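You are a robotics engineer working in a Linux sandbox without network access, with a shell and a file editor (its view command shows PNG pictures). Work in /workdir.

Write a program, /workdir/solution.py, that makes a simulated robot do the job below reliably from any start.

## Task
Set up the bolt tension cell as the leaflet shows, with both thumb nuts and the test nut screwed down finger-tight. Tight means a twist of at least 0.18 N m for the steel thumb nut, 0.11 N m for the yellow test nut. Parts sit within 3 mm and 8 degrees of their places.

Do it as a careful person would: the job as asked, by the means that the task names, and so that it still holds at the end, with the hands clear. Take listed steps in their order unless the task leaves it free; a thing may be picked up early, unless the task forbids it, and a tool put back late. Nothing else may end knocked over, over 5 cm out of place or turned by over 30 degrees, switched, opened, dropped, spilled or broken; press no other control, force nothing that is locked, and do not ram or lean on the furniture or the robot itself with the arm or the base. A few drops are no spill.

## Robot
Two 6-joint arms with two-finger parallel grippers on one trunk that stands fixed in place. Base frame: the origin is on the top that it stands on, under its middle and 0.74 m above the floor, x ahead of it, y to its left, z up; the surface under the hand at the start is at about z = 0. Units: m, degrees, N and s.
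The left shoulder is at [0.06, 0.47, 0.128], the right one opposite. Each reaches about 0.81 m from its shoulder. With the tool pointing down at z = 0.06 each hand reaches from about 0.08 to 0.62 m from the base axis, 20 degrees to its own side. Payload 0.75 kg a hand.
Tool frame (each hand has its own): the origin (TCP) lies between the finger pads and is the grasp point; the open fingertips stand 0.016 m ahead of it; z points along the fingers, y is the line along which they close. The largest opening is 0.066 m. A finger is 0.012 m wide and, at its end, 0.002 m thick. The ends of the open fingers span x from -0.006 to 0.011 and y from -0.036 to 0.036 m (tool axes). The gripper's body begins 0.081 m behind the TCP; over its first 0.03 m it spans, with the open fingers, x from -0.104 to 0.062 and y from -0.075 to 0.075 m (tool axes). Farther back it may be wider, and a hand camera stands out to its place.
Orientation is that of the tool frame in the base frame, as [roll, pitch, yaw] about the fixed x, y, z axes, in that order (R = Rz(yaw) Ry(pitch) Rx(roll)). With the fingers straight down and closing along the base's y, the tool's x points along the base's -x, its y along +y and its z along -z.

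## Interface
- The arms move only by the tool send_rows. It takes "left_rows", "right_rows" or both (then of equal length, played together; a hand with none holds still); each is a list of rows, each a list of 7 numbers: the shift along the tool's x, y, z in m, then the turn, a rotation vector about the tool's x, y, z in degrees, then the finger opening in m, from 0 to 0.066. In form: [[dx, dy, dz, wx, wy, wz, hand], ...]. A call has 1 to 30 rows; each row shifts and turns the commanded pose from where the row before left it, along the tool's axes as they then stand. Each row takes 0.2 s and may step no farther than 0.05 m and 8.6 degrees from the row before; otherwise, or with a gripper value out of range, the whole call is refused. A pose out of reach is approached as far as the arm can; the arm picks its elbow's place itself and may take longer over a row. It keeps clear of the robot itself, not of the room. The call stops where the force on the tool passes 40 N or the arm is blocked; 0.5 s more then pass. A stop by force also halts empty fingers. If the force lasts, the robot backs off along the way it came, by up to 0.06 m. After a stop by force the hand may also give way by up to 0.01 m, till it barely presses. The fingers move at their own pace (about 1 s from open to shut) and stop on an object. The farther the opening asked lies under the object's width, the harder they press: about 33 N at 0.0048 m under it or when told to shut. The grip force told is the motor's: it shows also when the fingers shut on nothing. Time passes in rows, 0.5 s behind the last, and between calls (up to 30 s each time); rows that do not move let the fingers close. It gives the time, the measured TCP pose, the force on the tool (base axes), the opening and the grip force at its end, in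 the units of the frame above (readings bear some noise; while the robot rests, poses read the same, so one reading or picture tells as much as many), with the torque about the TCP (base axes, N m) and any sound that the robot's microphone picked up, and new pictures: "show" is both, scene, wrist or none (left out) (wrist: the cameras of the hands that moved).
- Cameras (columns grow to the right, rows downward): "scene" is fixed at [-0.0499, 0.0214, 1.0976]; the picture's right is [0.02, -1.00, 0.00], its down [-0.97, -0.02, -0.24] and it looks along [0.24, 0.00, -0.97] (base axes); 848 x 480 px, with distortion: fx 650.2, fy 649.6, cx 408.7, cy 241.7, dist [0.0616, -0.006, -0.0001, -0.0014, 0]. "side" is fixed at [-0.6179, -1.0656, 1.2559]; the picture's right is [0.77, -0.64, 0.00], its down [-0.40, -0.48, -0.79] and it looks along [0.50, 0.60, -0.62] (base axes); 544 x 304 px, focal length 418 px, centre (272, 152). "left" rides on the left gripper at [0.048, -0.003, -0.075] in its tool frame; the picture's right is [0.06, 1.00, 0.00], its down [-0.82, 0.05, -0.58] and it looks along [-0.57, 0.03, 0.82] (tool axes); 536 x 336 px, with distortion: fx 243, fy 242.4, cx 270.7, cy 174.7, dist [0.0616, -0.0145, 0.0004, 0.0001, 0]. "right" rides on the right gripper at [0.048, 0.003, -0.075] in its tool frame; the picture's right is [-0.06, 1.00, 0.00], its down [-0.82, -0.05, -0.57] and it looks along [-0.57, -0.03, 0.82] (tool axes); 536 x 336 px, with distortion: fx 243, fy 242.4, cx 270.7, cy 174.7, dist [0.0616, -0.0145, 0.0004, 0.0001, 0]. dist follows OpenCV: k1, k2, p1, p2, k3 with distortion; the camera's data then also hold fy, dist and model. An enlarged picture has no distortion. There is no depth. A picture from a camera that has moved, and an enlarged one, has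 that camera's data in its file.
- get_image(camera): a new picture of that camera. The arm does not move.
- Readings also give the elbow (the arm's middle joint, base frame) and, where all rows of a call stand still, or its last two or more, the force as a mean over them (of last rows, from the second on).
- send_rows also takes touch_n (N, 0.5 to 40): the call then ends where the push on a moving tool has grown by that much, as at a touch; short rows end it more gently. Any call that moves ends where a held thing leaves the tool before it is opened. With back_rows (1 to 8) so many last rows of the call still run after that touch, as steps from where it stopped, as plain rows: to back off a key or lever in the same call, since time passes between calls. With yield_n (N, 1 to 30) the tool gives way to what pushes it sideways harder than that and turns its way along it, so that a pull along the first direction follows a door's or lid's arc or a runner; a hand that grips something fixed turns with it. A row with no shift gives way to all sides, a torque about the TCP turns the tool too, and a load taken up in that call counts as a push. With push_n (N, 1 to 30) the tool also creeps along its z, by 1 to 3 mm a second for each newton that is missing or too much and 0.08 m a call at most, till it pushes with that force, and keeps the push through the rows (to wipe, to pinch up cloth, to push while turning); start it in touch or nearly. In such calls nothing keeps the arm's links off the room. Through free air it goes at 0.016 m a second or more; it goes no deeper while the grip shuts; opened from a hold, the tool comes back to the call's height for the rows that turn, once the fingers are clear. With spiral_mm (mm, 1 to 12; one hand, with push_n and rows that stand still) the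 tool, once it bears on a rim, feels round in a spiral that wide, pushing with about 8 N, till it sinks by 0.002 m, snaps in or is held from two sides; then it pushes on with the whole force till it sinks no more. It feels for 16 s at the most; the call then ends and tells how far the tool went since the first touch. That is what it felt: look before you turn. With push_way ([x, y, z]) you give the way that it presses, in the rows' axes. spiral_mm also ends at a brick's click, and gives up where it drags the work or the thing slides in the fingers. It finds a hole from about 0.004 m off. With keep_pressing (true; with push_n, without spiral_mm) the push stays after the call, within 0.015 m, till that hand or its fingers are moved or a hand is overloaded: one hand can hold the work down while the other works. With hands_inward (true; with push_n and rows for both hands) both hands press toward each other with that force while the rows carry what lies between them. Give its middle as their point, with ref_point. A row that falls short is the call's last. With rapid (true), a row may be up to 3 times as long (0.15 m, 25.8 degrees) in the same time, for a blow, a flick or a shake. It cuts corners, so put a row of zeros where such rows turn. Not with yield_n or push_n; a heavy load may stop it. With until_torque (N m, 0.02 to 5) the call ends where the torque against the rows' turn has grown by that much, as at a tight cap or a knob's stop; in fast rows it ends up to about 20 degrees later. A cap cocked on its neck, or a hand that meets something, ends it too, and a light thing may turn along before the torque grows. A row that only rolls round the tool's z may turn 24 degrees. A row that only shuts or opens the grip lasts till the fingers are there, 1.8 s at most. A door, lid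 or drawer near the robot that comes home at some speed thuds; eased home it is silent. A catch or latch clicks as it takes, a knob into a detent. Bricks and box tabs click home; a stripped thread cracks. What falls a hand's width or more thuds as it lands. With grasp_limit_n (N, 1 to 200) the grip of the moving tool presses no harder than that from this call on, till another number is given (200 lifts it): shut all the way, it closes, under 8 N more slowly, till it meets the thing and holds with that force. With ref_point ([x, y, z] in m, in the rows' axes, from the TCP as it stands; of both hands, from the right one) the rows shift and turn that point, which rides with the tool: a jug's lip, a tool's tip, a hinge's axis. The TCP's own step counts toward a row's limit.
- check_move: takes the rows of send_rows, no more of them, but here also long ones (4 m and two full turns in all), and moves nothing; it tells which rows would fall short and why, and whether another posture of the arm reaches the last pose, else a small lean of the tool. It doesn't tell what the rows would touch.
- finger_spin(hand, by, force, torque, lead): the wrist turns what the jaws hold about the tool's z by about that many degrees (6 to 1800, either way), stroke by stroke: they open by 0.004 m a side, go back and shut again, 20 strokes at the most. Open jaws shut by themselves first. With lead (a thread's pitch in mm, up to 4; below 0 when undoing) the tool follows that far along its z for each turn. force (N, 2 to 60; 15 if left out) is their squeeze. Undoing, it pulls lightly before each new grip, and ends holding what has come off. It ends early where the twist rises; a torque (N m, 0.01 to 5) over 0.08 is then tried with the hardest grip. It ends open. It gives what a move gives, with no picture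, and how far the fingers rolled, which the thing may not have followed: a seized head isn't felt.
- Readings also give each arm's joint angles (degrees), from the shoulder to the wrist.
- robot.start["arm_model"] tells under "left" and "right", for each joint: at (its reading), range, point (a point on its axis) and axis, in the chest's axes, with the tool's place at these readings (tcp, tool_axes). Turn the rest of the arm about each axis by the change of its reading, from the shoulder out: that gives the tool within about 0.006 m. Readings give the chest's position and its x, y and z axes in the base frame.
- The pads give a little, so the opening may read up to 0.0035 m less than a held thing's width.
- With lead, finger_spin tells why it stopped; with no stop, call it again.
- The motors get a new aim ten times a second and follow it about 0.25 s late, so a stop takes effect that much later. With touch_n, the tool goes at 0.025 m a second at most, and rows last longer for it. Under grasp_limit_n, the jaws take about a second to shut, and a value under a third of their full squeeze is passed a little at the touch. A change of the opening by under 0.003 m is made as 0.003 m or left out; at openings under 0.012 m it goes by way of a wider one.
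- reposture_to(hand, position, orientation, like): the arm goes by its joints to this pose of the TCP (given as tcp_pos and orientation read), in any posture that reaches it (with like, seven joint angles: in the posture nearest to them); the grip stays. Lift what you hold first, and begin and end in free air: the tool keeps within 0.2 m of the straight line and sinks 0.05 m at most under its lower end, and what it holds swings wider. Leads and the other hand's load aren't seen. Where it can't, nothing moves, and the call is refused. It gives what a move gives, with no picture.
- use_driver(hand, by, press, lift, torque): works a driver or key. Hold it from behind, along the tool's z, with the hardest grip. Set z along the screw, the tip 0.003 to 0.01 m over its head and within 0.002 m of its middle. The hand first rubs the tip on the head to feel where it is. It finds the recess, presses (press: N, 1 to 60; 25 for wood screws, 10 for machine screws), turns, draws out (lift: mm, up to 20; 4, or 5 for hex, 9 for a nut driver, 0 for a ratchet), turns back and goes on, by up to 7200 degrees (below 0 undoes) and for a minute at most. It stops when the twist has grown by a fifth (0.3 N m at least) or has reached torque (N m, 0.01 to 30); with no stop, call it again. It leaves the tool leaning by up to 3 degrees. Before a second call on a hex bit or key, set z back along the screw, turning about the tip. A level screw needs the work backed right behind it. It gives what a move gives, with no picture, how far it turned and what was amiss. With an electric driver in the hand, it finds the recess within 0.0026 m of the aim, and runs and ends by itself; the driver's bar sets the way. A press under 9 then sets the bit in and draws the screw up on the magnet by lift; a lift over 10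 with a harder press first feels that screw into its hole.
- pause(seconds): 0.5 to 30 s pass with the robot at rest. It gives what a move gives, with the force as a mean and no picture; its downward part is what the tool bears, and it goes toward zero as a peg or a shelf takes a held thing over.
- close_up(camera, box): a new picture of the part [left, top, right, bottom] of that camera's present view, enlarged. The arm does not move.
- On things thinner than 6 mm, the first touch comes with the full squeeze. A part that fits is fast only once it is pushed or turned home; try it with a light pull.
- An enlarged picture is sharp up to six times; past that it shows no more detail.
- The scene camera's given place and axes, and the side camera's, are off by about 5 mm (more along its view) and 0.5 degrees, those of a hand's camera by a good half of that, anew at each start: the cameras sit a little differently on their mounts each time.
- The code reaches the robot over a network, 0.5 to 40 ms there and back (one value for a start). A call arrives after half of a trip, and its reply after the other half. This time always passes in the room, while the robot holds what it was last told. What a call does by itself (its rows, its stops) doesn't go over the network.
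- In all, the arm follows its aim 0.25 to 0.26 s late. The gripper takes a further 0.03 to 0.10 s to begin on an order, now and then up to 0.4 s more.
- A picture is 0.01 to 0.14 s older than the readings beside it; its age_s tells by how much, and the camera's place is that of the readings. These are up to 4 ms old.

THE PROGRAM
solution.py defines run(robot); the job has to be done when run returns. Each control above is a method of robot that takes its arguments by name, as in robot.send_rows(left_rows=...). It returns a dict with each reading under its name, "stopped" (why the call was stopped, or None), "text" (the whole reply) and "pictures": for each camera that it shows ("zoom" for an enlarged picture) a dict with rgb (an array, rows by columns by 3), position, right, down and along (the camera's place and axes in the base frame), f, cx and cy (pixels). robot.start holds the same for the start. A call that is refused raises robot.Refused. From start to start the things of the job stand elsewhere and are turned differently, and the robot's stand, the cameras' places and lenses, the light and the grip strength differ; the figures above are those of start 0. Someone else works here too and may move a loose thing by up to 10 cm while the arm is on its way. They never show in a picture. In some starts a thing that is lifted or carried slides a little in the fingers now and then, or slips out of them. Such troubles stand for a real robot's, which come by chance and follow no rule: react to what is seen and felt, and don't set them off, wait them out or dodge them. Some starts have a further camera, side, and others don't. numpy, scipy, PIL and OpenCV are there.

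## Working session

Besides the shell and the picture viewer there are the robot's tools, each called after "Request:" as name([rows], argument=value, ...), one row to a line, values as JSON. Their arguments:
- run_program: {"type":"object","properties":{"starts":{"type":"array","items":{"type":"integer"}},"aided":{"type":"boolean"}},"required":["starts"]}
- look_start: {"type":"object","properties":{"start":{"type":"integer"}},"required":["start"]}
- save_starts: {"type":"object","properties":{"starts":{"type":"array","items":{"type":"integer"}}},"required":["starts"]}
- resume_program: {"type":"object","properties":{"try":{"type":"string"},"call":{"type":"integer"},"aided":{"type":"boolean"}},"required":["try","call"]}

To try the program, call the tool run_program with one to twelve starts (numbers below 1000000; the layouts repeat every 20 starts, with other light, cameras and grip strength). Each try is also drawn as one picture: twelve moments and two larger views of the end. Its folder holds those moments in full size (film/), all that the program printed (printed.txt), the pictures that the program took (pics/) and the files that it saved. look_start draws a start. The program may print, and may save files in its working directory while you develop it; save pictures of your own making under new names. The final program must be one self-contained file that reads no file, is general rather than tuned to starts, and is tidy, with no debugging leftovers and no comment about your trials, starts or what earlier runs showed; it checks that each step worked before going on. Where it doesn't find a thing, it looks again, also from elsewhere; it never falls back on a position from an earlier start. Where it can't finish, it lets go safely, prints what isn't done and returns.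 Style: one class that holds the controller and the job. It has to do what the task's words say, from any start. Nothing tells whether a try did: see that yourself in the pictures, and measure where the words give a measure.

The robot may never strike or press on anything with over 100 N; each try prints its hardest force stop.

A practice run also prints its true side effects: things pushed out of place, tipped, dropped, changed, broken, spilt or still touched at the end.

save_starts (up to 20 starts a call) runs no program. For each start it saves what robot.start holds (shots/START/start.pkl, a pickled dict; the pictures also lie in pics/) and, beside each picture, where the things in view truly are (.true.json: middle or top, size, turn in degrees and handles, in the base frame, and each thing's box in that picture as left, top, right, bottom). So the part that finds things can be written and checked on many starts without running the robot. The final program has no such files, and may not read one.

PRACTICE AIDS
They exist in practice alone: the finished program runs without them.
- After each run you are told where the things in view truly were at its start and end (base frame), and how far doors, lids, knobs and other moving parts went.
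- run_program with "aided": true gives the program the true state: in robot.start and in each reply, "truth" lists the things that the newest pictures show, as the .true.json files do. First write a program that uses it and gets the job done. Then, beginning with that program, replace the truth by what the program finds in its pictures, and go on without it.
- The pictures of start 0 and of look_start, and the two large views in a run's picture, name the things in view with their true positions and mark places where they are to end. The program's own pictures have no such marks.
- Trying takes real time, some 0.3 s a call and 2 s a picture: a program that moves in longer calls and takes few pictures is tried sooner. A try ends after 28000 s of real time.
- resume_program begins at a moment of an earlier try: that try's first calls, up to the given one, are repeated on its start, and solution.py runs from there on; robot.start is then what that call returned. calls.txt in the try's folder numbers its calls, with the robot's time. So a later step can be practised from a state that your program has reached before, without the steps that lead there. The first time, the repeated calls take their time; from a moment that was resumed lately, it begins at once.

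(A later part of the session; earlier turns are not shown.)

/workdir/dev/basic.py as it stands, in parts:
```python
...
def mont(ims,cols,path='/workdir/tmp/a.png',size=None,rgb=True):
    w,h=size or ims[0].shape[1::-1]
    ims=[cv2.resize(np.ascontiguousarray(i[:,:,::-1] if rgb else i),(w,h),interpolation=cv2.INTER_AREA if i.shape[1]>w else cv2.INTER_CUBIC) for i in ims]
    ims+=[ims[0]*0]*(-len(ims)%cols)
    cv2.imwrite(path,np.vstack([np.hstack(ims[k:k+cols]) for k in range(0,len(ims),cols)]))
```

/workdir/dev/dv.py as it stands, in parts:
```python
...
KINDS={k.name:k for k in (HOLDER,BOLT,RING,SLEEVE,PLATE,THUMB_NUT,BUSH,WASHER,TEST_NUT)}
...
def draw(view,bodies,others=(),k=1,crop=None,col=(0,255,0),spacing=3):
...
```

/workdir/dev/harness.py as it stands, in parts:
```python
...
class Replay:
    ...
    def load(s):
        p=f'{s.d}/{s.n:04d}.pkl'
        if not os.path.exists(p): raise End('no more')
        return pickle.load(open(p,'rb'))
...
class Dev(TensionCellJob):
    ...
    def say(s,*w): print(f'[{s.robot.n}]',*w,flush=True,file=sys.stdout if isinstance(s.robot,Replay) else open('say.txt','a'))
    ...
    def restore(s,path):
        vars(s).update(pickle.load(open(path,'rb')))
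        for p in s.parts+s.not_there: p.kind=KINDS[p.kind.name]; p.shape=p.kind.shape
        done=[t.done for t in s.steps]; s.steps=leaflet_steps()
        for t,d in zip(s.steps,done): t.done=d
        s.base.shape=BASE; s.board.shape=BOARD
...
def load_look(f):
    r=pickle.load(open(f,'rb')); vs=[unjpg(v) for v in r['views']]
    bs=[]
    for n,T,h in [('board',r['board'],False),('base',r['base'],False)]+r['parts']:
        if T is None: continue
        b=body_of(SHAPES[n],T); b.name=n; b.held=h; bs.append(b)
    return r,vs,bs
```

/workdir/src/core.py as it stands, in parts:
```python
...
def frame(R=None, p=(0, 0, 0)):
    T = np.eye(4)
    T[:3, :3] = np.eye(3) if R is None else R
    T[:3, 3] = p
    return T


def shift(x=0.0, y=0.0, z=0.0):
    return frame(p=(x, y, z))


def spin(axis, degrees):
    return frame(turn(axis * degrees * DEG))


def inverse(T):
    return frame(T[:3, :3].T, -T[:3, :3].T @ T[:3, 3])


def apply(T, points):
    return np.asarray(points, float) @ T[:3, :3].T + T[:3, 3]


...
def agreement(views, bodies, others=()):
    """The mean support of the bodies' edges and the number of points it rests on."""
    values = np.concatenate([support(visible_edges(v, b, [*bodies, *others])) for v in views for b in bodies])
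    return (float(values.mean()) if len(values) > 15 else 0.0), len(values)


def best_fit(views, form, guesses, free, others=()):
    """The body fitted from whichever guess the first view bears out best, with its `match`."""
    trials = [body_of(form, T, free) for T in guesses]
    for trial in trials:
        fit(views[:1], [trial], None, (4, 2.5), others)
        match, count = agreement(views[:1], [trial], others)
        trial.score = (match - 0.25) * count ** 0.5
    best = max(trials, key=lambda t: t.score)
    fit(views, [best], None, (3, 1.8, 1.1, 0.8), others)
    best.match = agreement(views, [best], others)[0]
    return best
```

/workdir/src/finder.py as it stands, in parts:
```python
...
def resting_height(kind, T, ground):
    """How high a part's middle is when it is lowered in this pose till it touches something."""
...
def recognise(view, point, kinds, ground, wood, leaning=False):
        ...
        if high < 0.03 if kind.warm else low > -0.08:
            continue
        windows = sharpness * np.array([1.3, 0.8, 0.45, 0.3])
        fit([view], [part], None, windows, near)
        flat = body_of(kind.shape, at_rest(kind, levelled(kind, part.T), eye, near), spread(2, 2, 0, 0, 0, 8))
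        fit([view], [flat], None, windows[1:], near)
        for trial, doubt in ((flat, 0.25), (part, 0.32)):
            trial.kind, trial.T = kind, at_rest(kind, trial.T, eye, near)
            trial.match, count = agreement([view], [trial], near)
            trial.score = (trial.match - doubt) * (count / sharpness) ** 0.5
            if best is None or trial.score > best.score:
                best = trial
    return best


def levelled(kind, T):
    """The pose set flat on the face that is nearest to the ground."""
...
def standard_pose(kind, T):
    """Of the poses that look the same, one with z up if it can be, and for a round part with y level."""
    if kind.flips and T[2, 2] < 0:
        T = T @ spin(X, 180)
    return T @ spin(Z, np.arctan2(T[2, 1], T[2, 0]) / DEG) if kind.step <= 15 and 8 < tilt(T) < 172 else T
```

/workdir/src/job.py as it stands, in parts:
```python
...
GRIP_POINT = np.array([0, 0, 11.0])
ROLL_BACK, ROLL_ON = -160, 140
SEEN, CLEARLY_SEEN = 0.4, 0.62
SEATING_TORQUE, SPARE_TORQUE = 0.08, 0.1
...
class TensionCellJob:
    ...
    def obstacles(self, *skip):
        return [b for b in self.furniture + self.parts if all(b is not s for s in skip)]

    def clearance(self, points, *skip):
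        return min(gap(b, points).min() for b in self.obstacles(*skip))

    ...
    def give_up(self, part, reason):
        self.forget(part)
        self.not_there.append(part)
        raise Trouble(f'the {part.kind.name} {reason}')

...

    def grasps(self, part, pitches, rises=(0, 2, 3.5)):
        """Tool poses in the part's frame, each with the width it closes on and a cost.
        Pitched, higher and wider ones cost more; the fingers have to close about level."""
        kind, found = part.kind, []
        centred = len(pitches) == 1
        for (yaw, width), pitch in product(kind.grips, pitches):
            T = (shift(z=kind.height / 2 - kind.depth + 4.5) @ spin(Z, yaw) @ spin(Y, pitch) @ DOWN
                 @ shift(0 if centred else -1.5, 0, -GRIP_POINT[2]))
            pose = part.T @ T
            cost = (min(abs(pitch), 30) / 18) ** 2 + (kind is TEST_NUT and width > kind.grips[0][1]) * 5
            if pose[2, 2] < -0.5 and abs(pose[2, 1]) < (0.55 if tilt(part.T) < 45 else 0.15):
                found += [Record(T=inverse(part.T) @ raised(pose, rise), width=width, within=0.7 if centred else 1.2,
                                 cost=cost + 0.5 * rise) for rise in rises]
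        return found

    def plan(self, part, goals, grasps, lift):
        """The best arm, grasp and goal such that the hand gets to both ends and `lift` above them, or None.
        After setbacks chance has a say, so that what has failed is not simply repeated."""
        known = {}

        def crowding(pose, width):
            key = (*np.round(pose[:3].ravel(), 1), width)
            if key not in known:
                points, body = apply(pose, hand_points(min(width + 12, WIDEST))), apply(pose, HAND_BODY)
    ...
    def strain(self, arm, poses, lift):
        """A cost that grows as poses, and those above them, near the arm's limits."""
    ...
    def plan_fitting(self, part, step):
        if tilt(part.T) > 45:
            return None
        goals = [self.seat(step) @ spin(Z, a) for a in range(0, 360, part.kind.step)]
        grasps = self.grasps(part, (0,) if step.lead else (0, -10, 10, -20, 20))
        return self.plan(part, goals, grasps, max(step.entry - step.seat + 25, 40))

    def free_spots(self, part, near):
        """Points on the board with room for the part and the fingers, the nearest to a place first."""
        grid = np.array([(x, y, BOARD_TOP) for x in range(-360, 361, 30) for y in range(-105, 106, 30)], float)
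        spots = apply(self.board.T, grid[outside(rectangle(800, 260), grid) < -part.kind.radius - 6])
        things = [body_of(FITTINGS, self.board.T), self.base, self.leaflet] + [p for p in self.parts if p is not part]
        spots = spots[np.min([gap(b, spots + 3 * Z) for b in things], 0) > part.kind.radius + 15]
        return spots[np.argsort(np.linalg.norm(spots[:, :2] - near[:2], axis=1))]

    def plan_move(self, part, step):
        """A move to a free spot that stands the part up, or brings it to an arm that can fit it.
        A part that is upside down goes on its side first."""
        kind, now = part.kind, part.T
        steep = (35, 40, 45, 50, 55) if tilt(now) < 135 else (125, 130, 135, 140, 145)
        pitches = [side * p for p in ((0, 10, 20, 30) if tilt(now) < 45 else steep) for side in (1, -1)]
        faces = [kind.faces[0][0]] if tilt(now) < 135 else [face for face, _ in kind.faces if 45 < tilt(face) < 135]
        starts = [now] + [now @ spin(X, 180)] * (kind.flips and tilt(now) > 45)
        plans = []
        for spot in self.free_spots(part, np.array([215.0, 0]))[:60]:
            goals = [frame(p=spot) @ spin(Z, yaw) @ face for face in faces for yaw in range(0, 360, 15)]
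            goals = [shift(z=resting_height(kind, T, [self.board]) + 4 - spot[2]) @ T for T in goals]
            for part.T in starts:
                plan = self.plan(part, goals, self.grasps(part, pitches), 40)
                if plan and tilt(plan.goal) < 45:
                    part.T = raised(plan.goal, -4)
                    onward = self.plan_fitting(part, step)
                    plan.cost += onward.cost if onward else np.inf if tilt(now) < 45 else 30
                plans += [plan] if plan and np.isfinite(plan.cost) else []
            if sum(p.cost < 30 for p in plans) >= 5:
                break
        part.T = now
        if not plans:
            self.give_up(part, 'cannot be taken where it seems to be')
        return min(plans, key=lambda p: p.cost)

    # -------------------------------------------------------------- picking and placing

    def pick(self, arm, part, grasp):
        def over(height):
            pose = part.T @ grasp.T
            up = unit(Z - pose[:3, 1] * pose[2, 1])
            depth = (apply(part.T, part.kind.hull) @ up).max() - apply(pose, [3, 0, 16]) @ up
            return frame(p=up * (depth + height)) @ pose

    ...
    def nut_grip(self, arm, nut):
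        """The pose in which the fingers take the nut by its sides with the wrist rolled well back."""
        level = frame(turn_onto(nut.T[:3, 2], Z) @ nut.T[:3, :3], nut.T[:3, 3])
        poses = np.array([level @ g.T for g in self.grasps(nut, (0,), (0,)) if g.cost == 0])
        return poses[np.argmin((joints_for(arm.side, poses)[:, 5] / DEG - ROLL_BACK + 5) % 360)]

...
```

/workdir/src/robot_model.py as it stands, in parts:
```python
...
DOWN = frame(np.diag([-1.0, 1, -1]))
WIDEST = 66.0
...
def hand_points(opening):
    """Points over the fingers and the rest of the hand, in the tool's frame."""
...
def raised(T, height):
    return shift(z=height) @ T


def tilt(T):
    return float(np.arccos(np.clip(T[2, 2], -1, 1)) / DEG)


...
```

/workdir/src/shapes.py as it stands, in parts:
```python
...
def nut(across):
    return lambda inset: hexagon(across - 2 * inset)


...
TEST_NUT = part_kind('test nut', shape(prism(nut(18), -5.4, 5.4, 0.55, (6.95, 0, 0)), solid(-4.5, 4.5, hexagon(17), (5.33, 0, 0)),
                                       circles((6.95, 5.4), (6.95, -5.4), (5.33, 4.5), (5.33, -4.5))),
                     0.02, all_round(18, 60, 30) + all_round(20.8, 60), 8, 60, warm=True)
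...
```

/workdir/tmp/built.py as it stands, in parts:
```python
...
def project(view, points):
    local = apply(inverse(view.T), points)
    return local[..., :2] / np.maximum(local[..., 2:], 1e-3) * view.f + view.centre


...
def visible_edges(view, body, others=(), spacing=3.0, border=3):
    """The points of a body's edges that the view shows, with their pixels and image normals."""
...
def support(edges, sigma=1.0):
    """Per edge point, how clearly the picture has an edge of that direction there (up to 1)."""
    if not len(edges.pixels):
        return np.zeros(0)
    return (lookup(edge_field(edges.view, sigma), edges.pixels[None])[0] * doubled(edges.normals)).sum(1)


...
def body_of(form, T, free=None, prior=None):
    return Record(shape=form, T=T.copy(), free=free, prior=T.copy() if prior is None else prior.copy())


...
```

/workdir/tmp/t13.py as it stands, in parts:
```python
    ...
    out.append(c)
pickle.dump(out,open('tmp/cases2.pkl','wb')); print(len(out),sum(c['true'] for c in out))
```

View /workdir/tmp/a.png

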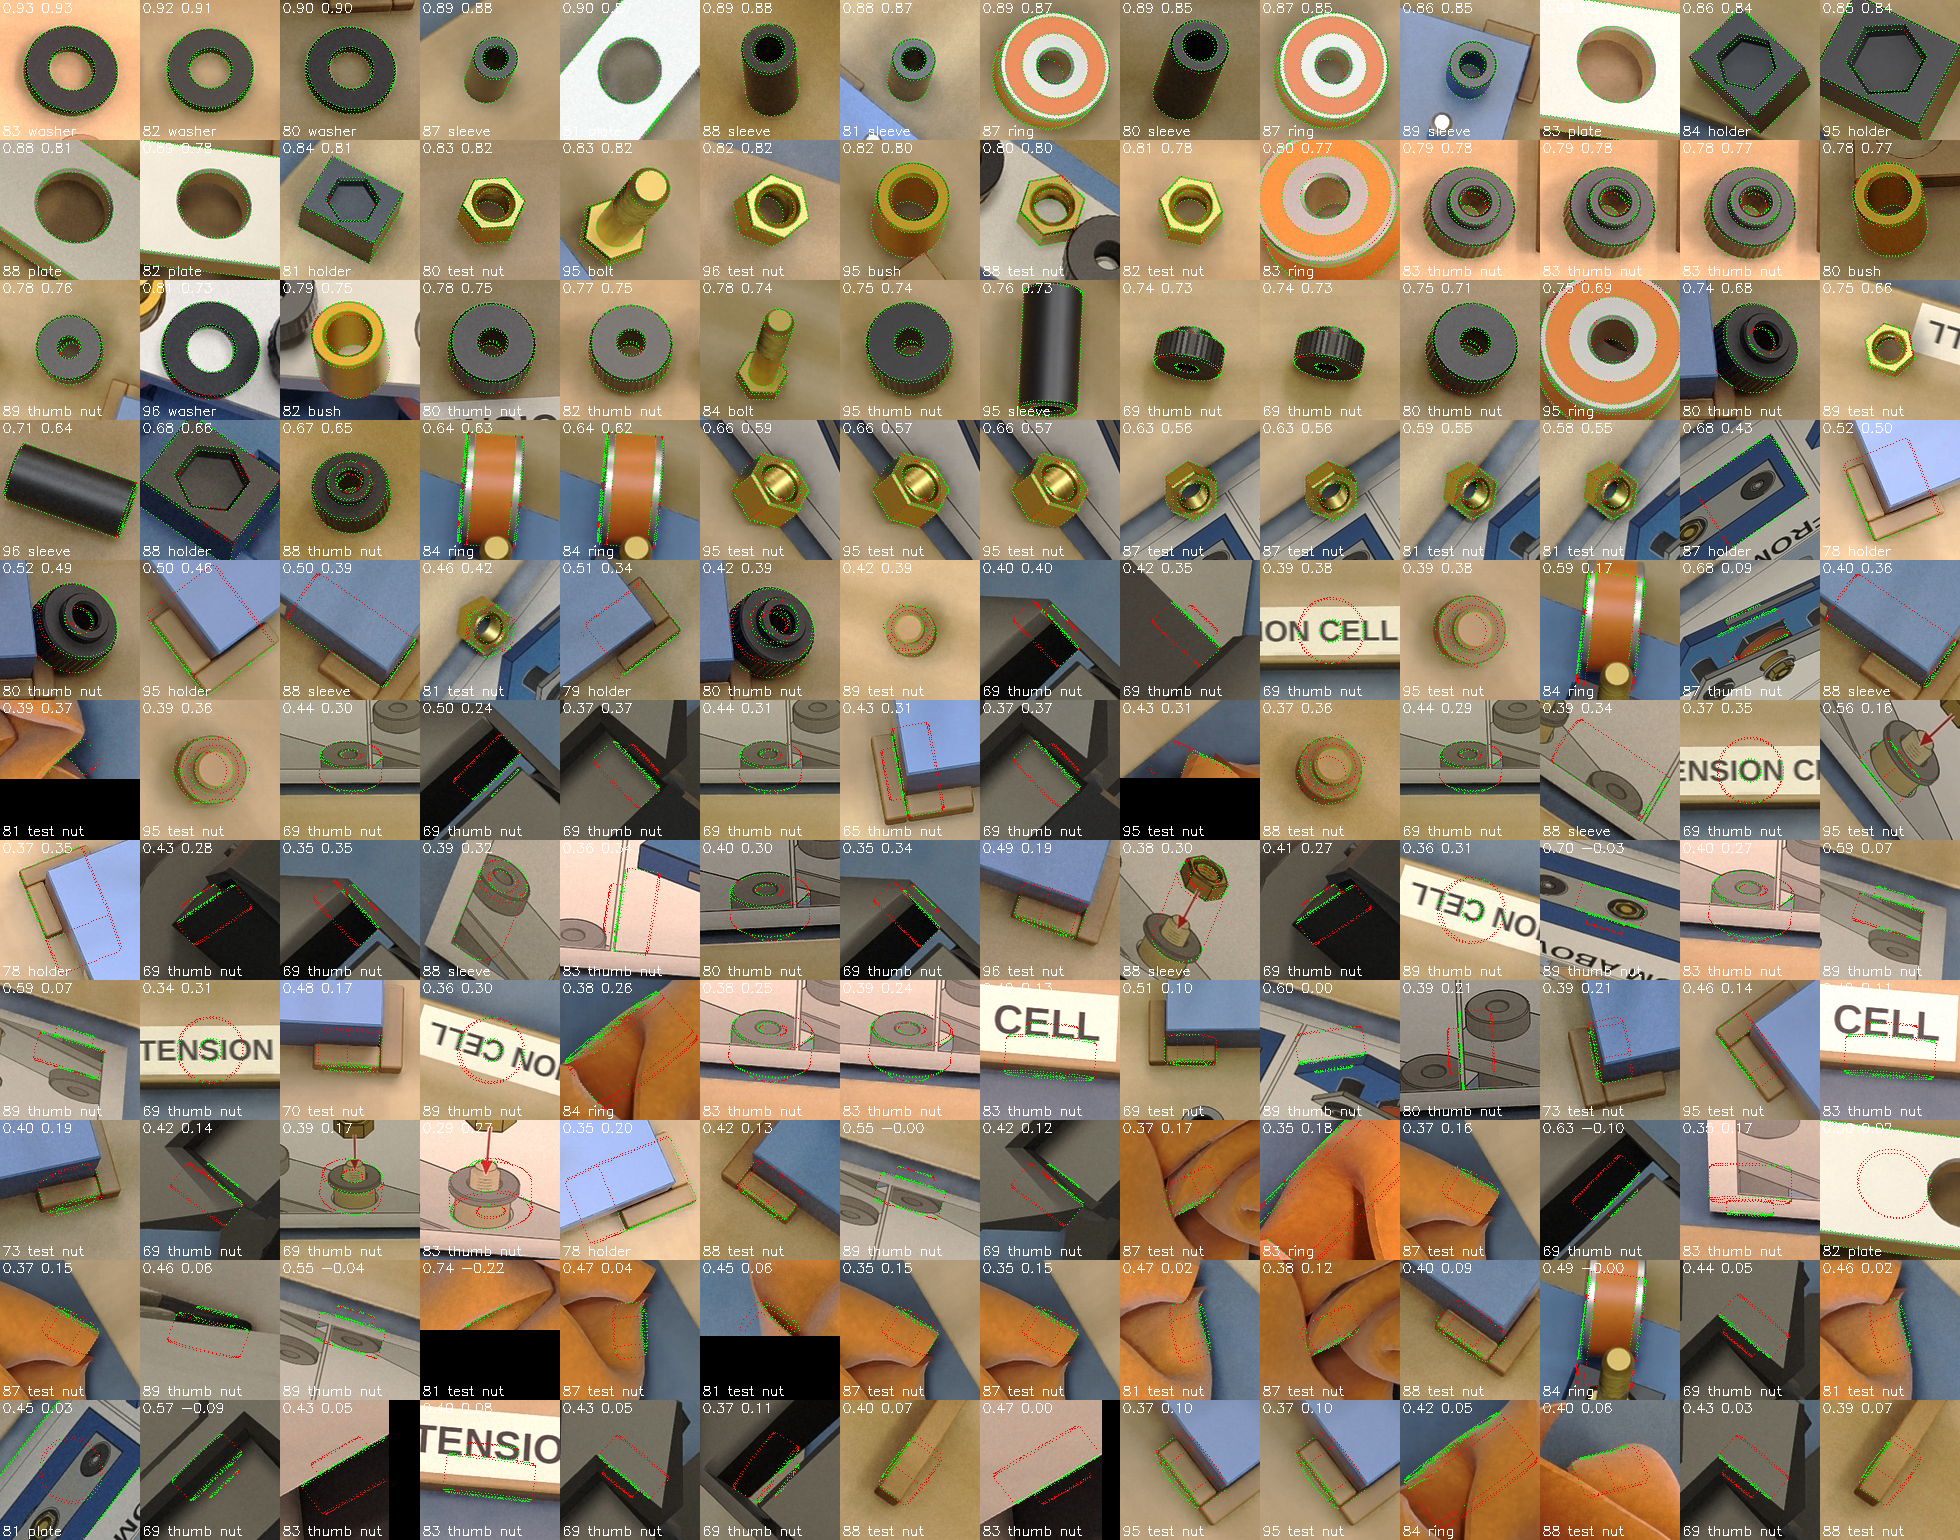

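```bash
cd /workdir && cat > tmp/t15.py <<'E'
from harness import *
cs=pickle.load(open('tmp/cases2.pkl','rb'))
def worst(c):
    n,s=c['normals'],c['s']
    if len(s)<5: return 0
    N=n.T@n; M=(n*s[:,None]).T@n
    return np.linalg.eigvals(np.linalg.solve(N,M)).real.min()
for c in cs: c['w']=worst(c)
t=sorted([c for c in cs if c['true']],key=lambda c:c['w']); ims=[]
for c in t[:12]:
    r,vs,bs=load_look(f"runs/{c['run']}/log/look_{c['n']:04d}.pkl"); v=vs[0]
    q=body_of(KINDS[c['kind']].shape,c['T'])
    im=draw(v,[q],bs,crop=(project(v,q.T[:3,3]),75),k=3); cv2.putText(im,f"{c['match']:.2f} {c['w']:.2f} {c['run']} {c['n']}",(2,12),0,0.45,(255,255,255),1); ims.append(im)
mont(ims,4)
E
./py tmp/t15.py
cat > tmp/t16.py <<'E'
from harness import *
import re
out=[]
for run in sorted(os.listdir('runs')):
    if run[:3] not in ('020','021'): continue
    for line in open(f'runs/{run}/say.txt'):
        m=re.match(r'\[(\d+)\]\s+(inspect ([a-z ]+)|held) ([-\d.]+)',line)
        if not m: continue
        f=f'runs/{run}/log/look_{int(m[1]):04d}.pkl'
        if not os.path.exists(f): continue
        r,vs,bs=load_look(f)
        if m[3]:
            c=[b for b in bs if b.name==m[3] and not b.held]
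            if not c: continue
            b=min(c,key=lambda b:np.linalg.norm(project(vs[-1],b.T[:3,3])-vs[-1].size/2))
        else:
            c=[b for b in bs if b.held]
            if not c: continue
            b=c[0]
        es=[visible_edges(v,b,bs if m[3] else []) for v in vs]
        n=np.vstack([e.normals for e in es]); s=np.concatenate([support(e) for e in es])
        if len(s)<16: continue
        w=np.linalg.eigvals(np.linalg.solve(n.T@n,(n*s[:,None]).T@n)).real.min()
        out.append((run,int(m[1]),'insp' if m[3] else 'held',b.name,float(m[4]),s.mean(),w,len(s)))
pickle.dump(out,open('tmp/cases3.pkl','wb'))
o=[x for x in out if abs(x[4]-x[5])<0.06 and x[4]>=0.4]
print(len(out),len(o))
for x in sorted(o,key=lambda x:x[6])[:40]: print(x[:4],np.array(x[4:]))
E
time ./py tmp/t16.py; ./py tmp/t15.py
```

```text
1952 1898
('021_start89', 516, 'insp', 'thumb nut') [  0.55   0.49  -0.13 447.  ]
('021_start89', 519, 'insp', 'thumb nut') [  0.46   0.46  -0.06 700.  ]
('021_start88', 513, 'held', 'thumb nut') [  0.65   0.65   0.16 623.  ]
('021_start89', 966, 'held', 'thumb nut') [  0.65   0.64   0.27 659.  ]
('021_start95', 70, 'insp', 'holder') [  0.71   0.7    0.3  632.  ]
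('020_start78', 618, 'held', 'test nut') [  0.68   0.68   0.35 361.  ]
('021_start95', 73, 'insp', 'holder') [  0.74   0.73   0.41 912.  ]
('020_start69', 407, 'held', 'thumb nut') [  0.66   0.67   0.42 673.  ]
('021_start87', 299, 'insp', 'sleeve') [  0.42   0.45   0.43 385.  ]
('021_start80', 468, 'held', 'thumb nut') [  0.49   0.46   0.43 681.  ]
('021_start88', 501, 'insp', 'thumb nut') [  0.51   0.49   0.44 917.  ]
('021_start80', 495, 'held', 'thumb nut') [  0.54   0.53   0.44 681.  ]
('021_start88', 507, 'insp', 'thumb nut') [  0.63   0.62   0.44 777.  ]
('020_start73', 707, 'held', 'test nut') [  0.63   0.63   0.46 441.  ]
('020_start62', 551, 'held', 'test nut') [  0.64   0.63   0.46 404.  ]
('021_start83', 130, 'insp', 'bolt') [  0.54   0.52   0.47 498.  ]
('021_start83', 248, 'insp', 'sleeve') [  0.49   0.5    0.47 554.  ]
('021_start88', 545, 'held', 'thumb nut') [  0.59   0.59   0.47 649.  ]
('020_start73', 79, 'held', 'holder') [   0.53    0.53    0.47 1060.  ]
('020_start73', 710, 'held', 'test nut') [  0.62   0.61   0.47 511.  ]
('021_start88', 539, 'held', 'thumb nut') [  0.59   0.59   0.48 567.  ]
('021_start80', 99, 'insp', 'bolt') [  0.69   0.67   0.48 735.  ]
('020_start78', 643, 'held', 'test nut') [  0.65   0.64   0.48 515.  ]
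('021_start80', 333, 'held', 'thumb nut') [  0.61   0.61   0.48 652.  ]
('021_start89', 1187, 'held', 'test nut') [  0.61   0.6    0.48 442.  ]
('021_start80', 315, 'held', 'thumb nut') [  0.58   0.58   0.49 569.  ]
('021_start87', 117, 'held', 'bolt') [  0.65   0.64   0.49 526.  ]
('020_start69', 292, 'held', 'thumb nut') [  0.6    0.6    0.49 662.  ]
('020_start69', 287, 'held', 'thumb nut') [  0.6    0.6    0.49 658.  ]
('021_start83', 133, 'insp', 'bolt') [  0.59   0.57   0.49 724.  ]
('021_start80', 502, 'held', 'thumb nut') [  0.53   0.53   0.49 680.  ]
('021_start88', 220, 'insp', 'bolt') [  0.56   0.54   0.49 726.  ]
('020_start71', 262, 'held', 'thumb nut') [  0.63   0.62   0.49 674.  ]
('021_start80', 330, 'held', 'thumb nut') [  0.62   0.62   0.49 657.  ]
('020_start69', 418, 'held', 'thumb nut') [  0.7   0.7   0.5 527. ]
('020_start69', 411, 'held', 'thumb nut') [  0.67   0.67   0.5  526.  ]
('021_start80', 475, 'held', 'thumb nut') [  0.54   0.54   0.5  671.  ]
('020_start69', 281, 'held', 'thumb nut') [  0.58   0.58   0.5  663.  ]
('020_start60', 564, 'held', 'test nut') [  0.62   0.61   0.5  433.  ]
('021_start89', 161, 'insp', 'bolt') [  0.66   0.65   0.5  649.  ]
real	1m12.687s
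user	1m10.438s
sys	0m1.245s
```

View /workdir/tmp/a.png

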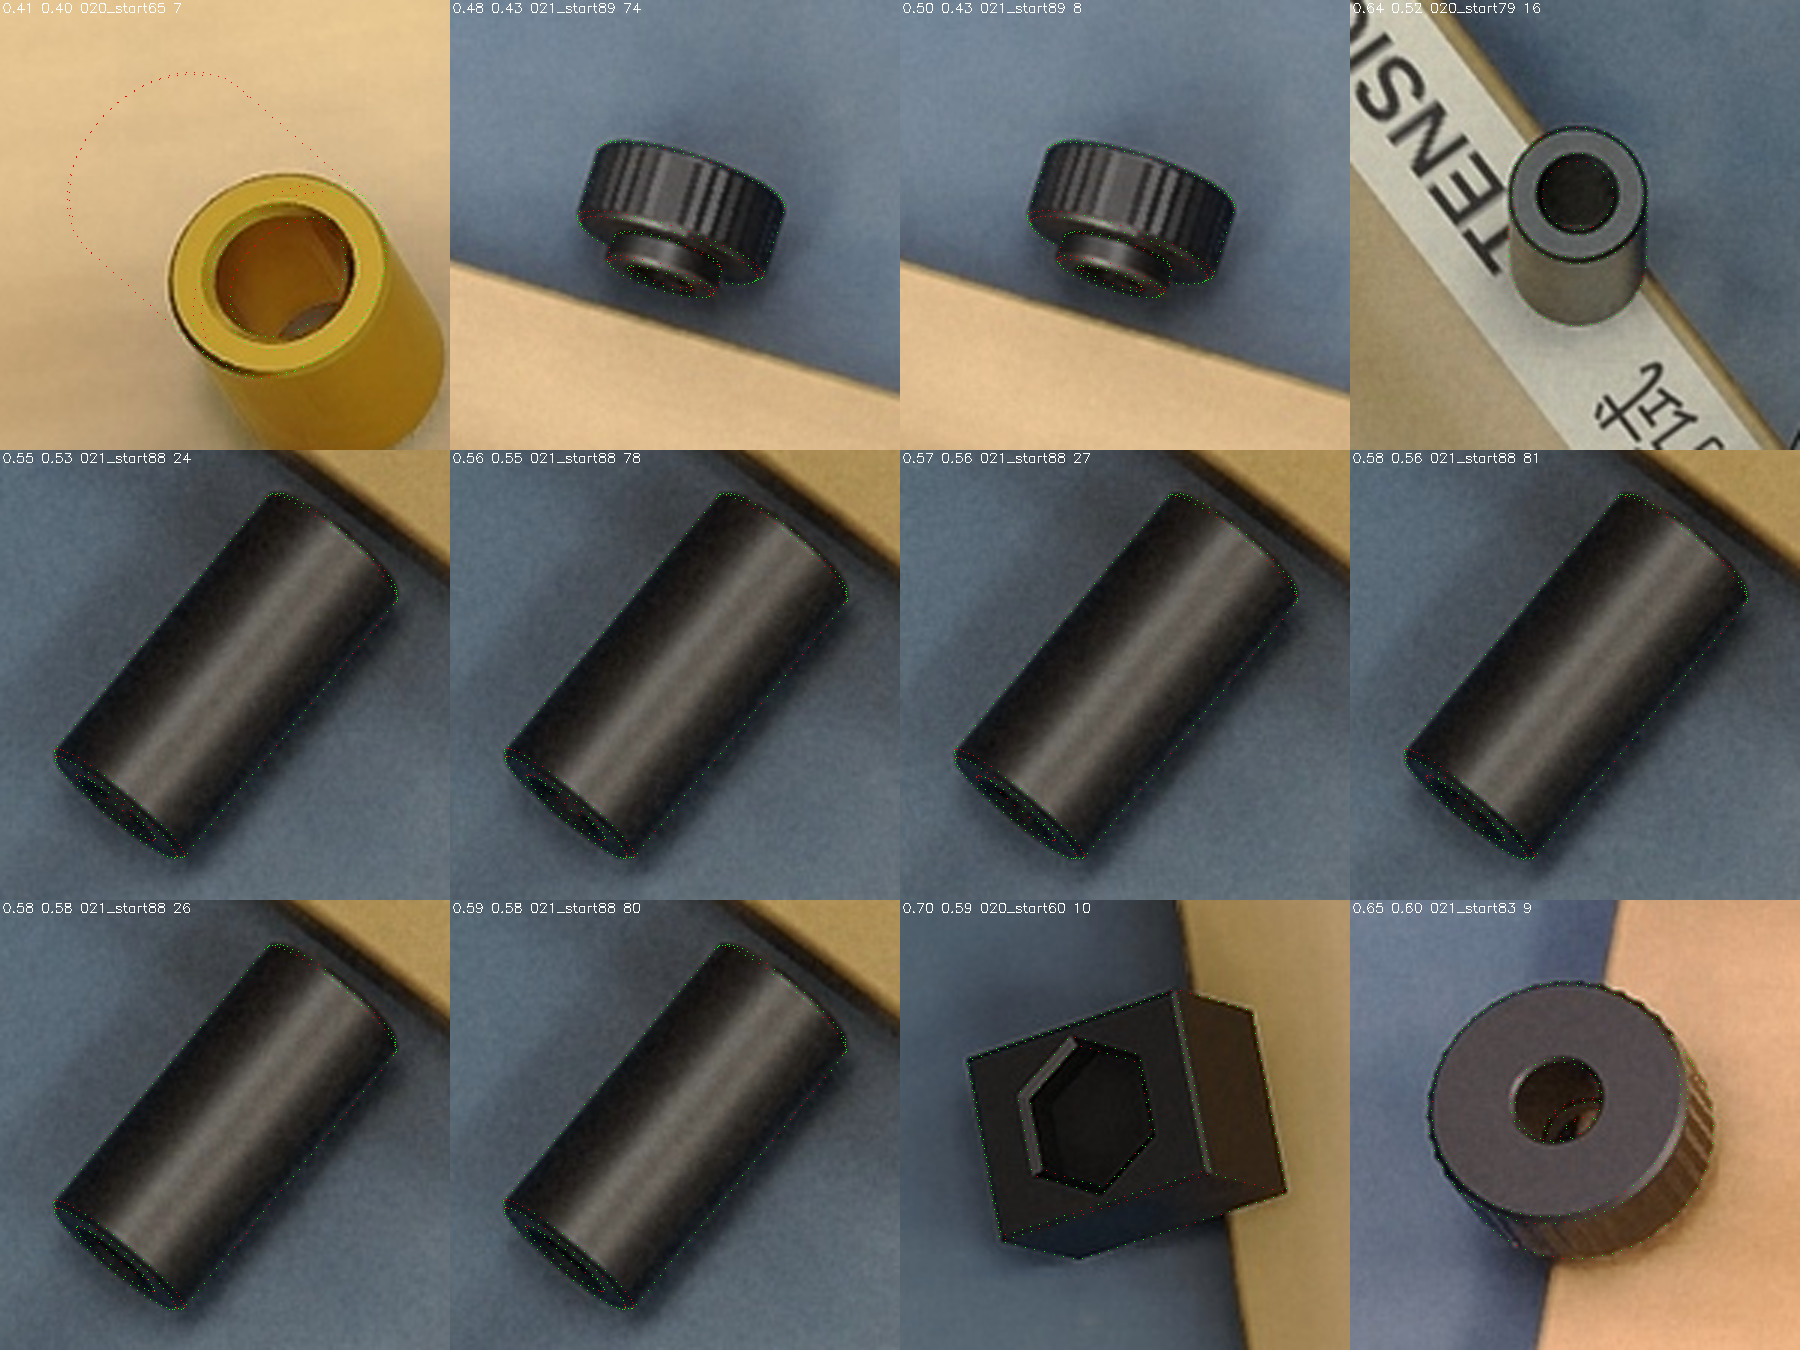

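```bash
cd /workdir && cp -r src src_old4
./py - <<'E'
import re
p='/workdir/src/core.py'; s=open(p).read()
s=s.replace('''def best_fit(views, form, guesses, free, others=()):''','''def likeness(views, body, others):
    """As `agreement`, but half of it is for the direction with the least support: parallel lines are no part."""
    edges = [visible_edges(v, body, others) for v in views]
    normals, values = np.vstack([e.normals for e in edges]), np.concatenate([support(e) for e in edges])
    if len(values) <= 15:
        return 0.0, len(values)
    by_direction = np.linalg.solve(normals.T @ normals + np.eye(2), normals.T * values @ normals)
    return float(values.mean() + np.linalg.eigvals(by_direction).real.min()) / 2, len(values)


def best_fit(views, form, guesses, free, others=()):''')
s=s.replace("match, count = agreement(views[:1], [trial], others)","match, count = likeness(views[:1], trial, others)")
s=s.replace("best.match = agreement(views, [best], others)[0]","best.match = likeness(views, best, others)[0]")
open(p,'w').write(s)
p='/workdir/src/finder.py'; s=open(p).read()
s=s.replace("trial.match, count = agreement([view], [trial], near)","trial.match, count = likeness([view], trial, near)")
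open(p,'w').write(s)
p='/workdir/src/job.py'; s=open(p).read()
s=s.replace("SEEN, CLEARLY_SEEN = 0.4, 0.62","SEEN, CLEARLY_SEEN = 0.4, 0.58")
old=s[s.index("    def grasps(self"):s.index("    def plan(self")]
new='''    def grasps(self, part, pitches, rises=(0, 2, 3.5), by_ends=False):
        """Tool poses in the part's frame, across it or also `by_ends`, each with the width it closes on and a cost.
        Pitched, higher and wider ones cost more, and so do those whose fingers do not close level."""
        kind, found = part.kind, []
        centred = len(pitches) == 1
        holds = [(shift(z=kind.height / 2 - kind.depth + 4.5) @ spin(Z, yaw), width) for yaw, width in kind.grips]
        holds += [(spin(X, side), kind.height) for side in (90, -90) if by_ends and kind.height < WIDEST - 12]
        for (hold, width), pitch in product(holds, pitches):
            pose = part.T @ hold @ spin(Y, pitch) @ DOWN @ shift(0 if centred else -1.5, 0, -GRIP_POINT[2])
            off_axis = 180 - tilt(pose) if by_ends else abs(pitch)
            cost = (min(off_axis, 30) / 18) ** 2 + 20 * pose[2, 1] ** 2 + 5 * (kind is TEST_NUT and width > kind.grips[0][1])
            if pose[2, 2] < -0.5 and abs(pose[2, 1]) < (0.55 if tilt(part.T) < 45 else 0.3):
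                found += [Record(T=inverse(part.T) @ raised(pose, rise), width=width, within=0.7 if centred else 1.2,
                                 cost=cost + 0.5 * rise) for rise in rises]
        return found

'''
s=s.replace(old,new)
old=s[s.index("    def plan_move(self"):s.index("    # -------------------------------------------------------------- picking")]
new='''    def moves(self, part, step, grasps, faces):
        """A few plans that put the part on one of these faces at a free spot, with the cost of going on from there."""
        plans, start = [], part.T
        if self.plan(part, [start], grasps, 40) is None:
            return plans
        for spot in self.free_spots(part, np.array([215.0, 0]))[:60]:
            goals = [frame(p=spot) @ spin(Z, yaw) @ face for face in faces for yaw in range(0, 360, 15)]
            goals = [shift(z=resting_height(part.kind, T, [self.board]) + 4 - spot[2]) @ T for T in goals]
            plan = self.plan(part, goals, grasps, 40)
            if plan and tilt(plan.goal) < 45:
                part.T = raised(plan.goal, -4)
                onward = self.plan_fitting(part, step)
                plan.cost += onward.cost if onward else np.inf if tilt(start) < 8 else 30
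                part.T = start
            plans += [plan] if plan and np.isfinite(plan.cost) else []
            if sum(p.cost < 30 for p in plans) >= 5:
                break
        return plans

    def plan_move(self, part, step):
        """A move to a free spot that stands the part up, or brings it to an arm that can fit it. A part that
        is upside down goes on its side first, and one in a cramped place is first taken out as it lies."""
        kind, now = part.kind, part.T
        steep = (35, 40, 45, 50, 55) if tilt(now) < 135 else (125, 130, 135, 140, 145)
        pitches = [side * p for p in ((0, 10, 20, 30, 40, 50) if tilt(now) < 45 else steep) for side in (1, -1)]
        faces = [kind.faces[0][0]] if tilt(now) < 135 else [face for face, _ in kind.faces if 45 < tilt(face) < 135]
        plans = []
        for part.T in [now @ spin(X, 180)] * (kind.flips and tilt(now) > 45) + [now]:
            plans += self.moves(part, step, self.grasps(part, pitches), faces)
        if not plans:
            self.setbacks += 1
            any_way = self.grasps(part, range(-180, 180, 15), by_ends=True)
            plans = self.moves(part, step, any_way, [frame(levelled(kind, now)[:3, :3])])
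        if not plans:
            self.give_up(part, 'cannot be taken where it seems to be')
        return min(plans, key=lambda p: p.cost)

'''
s=s.replace(old,new)
s=s.replace("for g in self.grasps(nut, (0,), (0,)) if g.cost == 0])","for g in self.grasps(nut, (0,), (0,)) if g.width == nut.kind.grips[0][1]])")
open(p,'w').write(s)
E
cat > tmp/t17.py <<'E'
from harness import *
for run,n in (('021_start83',425),('021_start84',234),('021_start87',569),('021_start95',612),('021_start81',691)):
    r=Replay(run); j=Dev(r); j.say=lambda *a:None; j.restore(f'/workdir/runs/{run}/log/state_{n:04d}.pkl')
    part=j.not_there.pop(); j.parts.append(part); step=next(s for s in j.steps if not s.done); j.setbacks=0
    print(run,part.kind.name,part.T[:3,3],tilt(part.T))
    for k in range(5):
        t0=time.time(); pl=j.plan_fitting(part,step); direct=pl is not None and pl.cost<25
        if not direct:
            try: pl=j.plan_move(part,step)
            except Trouble as e: print('   !!',e,time.time()-t0); break
        a=pl.arm
        print('  ','direct' if direct else 'MOVE',a.side,'%.1f'%pl.cost,'w',pl.grasp.width,part.T[:3,3],round(tilt(part.T)),'->',pl.goal[:3,3],round(tilt(pl.goal)),'tool tilt',round(180-tilt(pl.start@pl.grasp.T)),round(180-tilt(pl.goal@pl.grasp.T)),'gc %.1f'%pl.grasp.cost,'clr',[round(j.clearance(apply(T@pl.grasp.T,hand_points(pl.grasp.width+12)),part),1) for T in(pl.start,pl.goal)],'%.1fs'%(time.time()-t0))
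        if direct: break
        part.T=standard_pose(part.kind,raised(pl.goal,-4))
E
./py tmp/t17.py
```

```text
021_start83 thumb nut [ 352.83 -174.47   19.55] 180.0
   MOVE right 0.2 w 26 [ 352.83 -174.47   19.55] 180 -> [207.83 -35.82  23.55] 180 tool tilt 0 0 gc 0.0 clr [np.float64(0.9), np.float64(4.9)] 25.8s
   MOVE left 0.1 w 26 [207.83 -35.82  19.55] 180 -> [207.69  -5.82  23.55] 180 tool tilt 0 0 gc 0.0 clr [np.float64(0.9), np.float64(4.9)] 37.7s
   MOVE right 0.1 w 26 [207.69  -5.82  19.55] 180 -> [237.83 -35.68  23.55] 180 tool tilt 0 0 gc 0.0 clr [np.float64(0.9), np.float64(3.2)] 39.0s
   MOVE left 1.5 w 26 [237.83 -35.68  19.55] 180 -> [207.55  24.18  23.55] 180 tool tilt 0 0 gc 0.0 clr [np.float64(0.9), np.float64(4.9)] 38.5s
   MOVE left 6.2 w 26 [207.55  24.18  19.55] 180 -> [207.69  -5.82  29.05] 90 tool tilt 40 52 gc 4.5 clr [np.float64(2.9), np.float64(3.2)] 3.1s
021_start84 ring [350.73 -22.9   56.  ] 89.9999999999427
   MOVE right 7.1 w 43.4 [350.73 -22.9   56.  ] 90 -> [237.59 114.17  27.  ] 0 tool tilt 56 35 gc 4.1 clr [np.float64(2.5), np.float64(10.4)] 5.6s
   direct left 0.4 w 43.4 [237.59 114.17  23.  ] 0 -> [311.7  -36.27  59.  ] 0 tool tilt 10 10 gc 0.3 clr [np.float64(6.7), np.float64(7.3)] 0.1s
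021_start87 test nut [ 447.01 -145.9    14.66] 29.410312723273403
   MOVE right 9.2 w 20.8 [ 447.01 -145.9    14.66] 29 -> [208.31 -33.01  21.4 ] 0 tool tilt 11 40 gc 7.8 clr [np.float64(1.6), np.float64(5.2)] 2.6s
   direct right 0.0 w 18 [208.31 -33.01  17.4 ] 0 -> [313.31 -33.28 103.4 ] 0 tool tilt 0 0 gc 0.0 clr [np.float64(2.7), np.float64(2.7)] 0.0s
021_start95 test nut [442.73 -70.15  15.44] 29.69519830302604
   !! the test nut cannot be taken where it seems to be 0.598240852355957
021_start81 test nut [ 444.18 -107.03   14.92] 30.16839405524479
   !! the test nut cannot be taken where it seems to be 0.6427297592163086
```

```bash
cd /workdir && cat > tmp/t18.py <<'E'
from harness import *
for run,n in (('021_start95',612),('021_start81',691)):
    r=Replay(run); j=Dev(r); j.say=lambda *a:None; j.restore(f'/workdir/runs/{run}/log/state_{n:04d}.pkl')
    part=j.not_there.pop(); j.parts.append(part); j.setbacks=0
    print(run,part.T,j.board.T[:3,3],j.leaflet.T[:3,3])
    res=[]
    for g in j.grasps(part,range(-180,180,5),(3.5,),by_ends=True):
        pose=part.T@g.T; hp=hand_points(g.width+12); P=apply(pose,hp)
        gs=[(gap(b,P).min(),k,hp[gap(b,P).argmin()]) for k,b in enumerate(j.obstacles(part))]
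        m=min(gs,key=lambda x:x[0])
        res.append((m[0],m[1],m[2],g.width,pose[:3,2],pose[:3,0],[float(j.strain(a,pose,45)) for a in j.arms.values()]))
    print([getattr(getattr(b,'kind',None),'name',k) for k,b in enumerate(j.obstacles(part))])
    for x in sorted(res,key=lambda x:-x[0])[:12]: print(round(x[0],1),*x[1:])
E
./py tmp/t18.py
```

```text
021_start95 [[  0.58  -0.65   0.5  442.73]
 [  0.74   0.67   0.01 -70.15]
 [ -0.34   0.36   0.87  15.44]
 [  0.     0.     0.     1.  ]] [309.25 -31.37   0.  ] [442.88 -31.53   1.  ]
[0, 1, 2, 3, 4, 'thumb nut', 'washer', 'plate', 'holder', 'bolt', 'ring', 'sleeve', 'sleeve', 'thumb nut', 'bush']
-0.0 4 [-2.5 18.4 15.6] 20.8 [ 0.49 -0.18 -0.85] [-0.85  0.1  -0.51] [inf, 0.21409329700896426]
-0.1 4 [-2.5 18.4 15.6] 20.8 [ 0.41 -0.17 -0.89] [-0.89  0.11 -0.43] [inf, 0.2191697330940715]
-0.1 4 [-2.5 18.4 15.6] 20.8 [ 0.33 -0.16 -0.93] [-0.93  0.13 -0.35] [inf, 0.25844591746038803]
-1.0 4 [ -2.5 -17.   15.6] 18 [ 0.54  0.28 -0.8 ] [-0.8  -0.14 -0.59] [inf, 2.179642993675035]
-1.1 4 [ -2.5 -17.   15.6] 18 [ 0.47  0.26 -0.84] [-0.84 -0.16 -0.52] [inf, 1.151220867959526]
-1.2 4 [ -2.5 -17.   15.6] 18 [ 0.39  0.25 -0.89] [-0.88 -0.18 -0.44] [inf, 0.3419975141803637]
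-1.3 7 [  66.   14. -111.] 20.8 [ 0.56 -0.19 -0.81] [-0.81  0.08 -0.58] [3.0599189708849948, 0.22964636236162683]
-1.3 4 [ -2.5 -17.   15.6] 18 [ 0.31  0.23 -0.92] [-0.91 -0.2  -0.36] [inf, 0.03690357664563184]
-2.0 7 [  66.   28. -111.] 18 [ 0.61  0.29 -0.74] [-0.75 -0.11 -0.65] [inf, 2.951579544022584]
-2.3 7 [  66.  -28. -111.] 20.8 [ 0.63 -0.2  -0.75] [-0.76  0.06 -0.65] [2.549459924247168, 0.25769469737845946]
-2.7 4 [  9.  -18.4  15.6] 20.8 [ 0.17 -0.14 -0.98] [ 0.97 -0.15  0.19] [inf, 0.8020012351793943]
-3.6 4 [ 9.  17.  15.6] 18 [ 0.23  0.21 -0.95] [0.93 0.22 0.28] [inf, 1.0809467629278975]
021_start81 [[   0.71   -0.49    0.5   444.18]
 [   0.57    0.82   -0.   -107.03]
 [  -0.41    0.29    0.86   14.92]
 [   0.      0.      0.      1.  ]] [311.27 -38.56   0.  ] [447.55 -38.42   1.  ]
[0, 1, 2, 3, 4, 'bush', 'thumb nut', 'sleeve', 'bolt', 'ring', 'holder', 'sleeve', 'plate', 'thumb nut', 'washer']
1.8 4 [ 66.  28. -64.] 18 [ 0.08  0.05 -1.  ] [0.99 0.07 0.09] [inf, 0.6142864926903153]
0.7 2 [ 9.  15.  15.6] 18 [ 0.57  0.08 -0.82] [-0.82 -0.03 -0.57] [inf, 0.3210974532962506]
0.5 2 [  9.  -15.   15.6] 18 [ 0.5   0.07 -0.87] [-0.87 -0.04 -0.5 ] [inf, 0.14628079401832725]
0.4 2 [  9.  -17.   15.6] 18 [ 0.34  0.07 -0.94] [-0.94 -0.05 -0.34] [inf, 0.0772960955704175]
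-0.0 2 [  9.  -17.   15.6] 18 [ 0.42  0.07 -0.91] [-0.91 -0.04 -0.42] [inf, 0.0998105415129892]
-0.1 4 [-110.  -29.  -83.] 18 [ 0.25  0.06 -0.97] [-0.96 -0.06 -0.26] [inf, 0.061772687713456544]
-0.6 3 [-110.  -29.  -83.] 18 [ 0.25  0.06 -0.97] [0.96 0.06 0.26] [inf, 0.5520629610198141]
-0.9 4 [-2.5 18.4 15.6] 20.8 [ 0.43 -0.37 -0.83] [-0.83  0.22 -0.52] [2.69661223762375, 0.4147082593989316]
-1.0 4 [-2.5 18.4 15.6] 20.8 [ 0.35 -0.35 -0.87] [-0.86  0.25 -0.45] [inf, 0.4443917772479715]
-1.1 4 [-2.5 18.4 15.6] 20.8 [ 0.28 -0.32 -0.9 ] [-0.89  0.28 -0.37] [inf, 0.5098694900217472]
-1.1 12 [  66.  -14. -111.] 20.8 [ 0.5  -0.38 -0.78] [-0.79  0.18 -0.59] [1.9834454626773201, 0.4124610521563073]
-1.4 9 [  66.    0. -111.] 20.8 [ 0.56 -0.4  -0.72] [-0.74  0.15 -0.66] [1.621091470813643, 0.4330217453956402]
```

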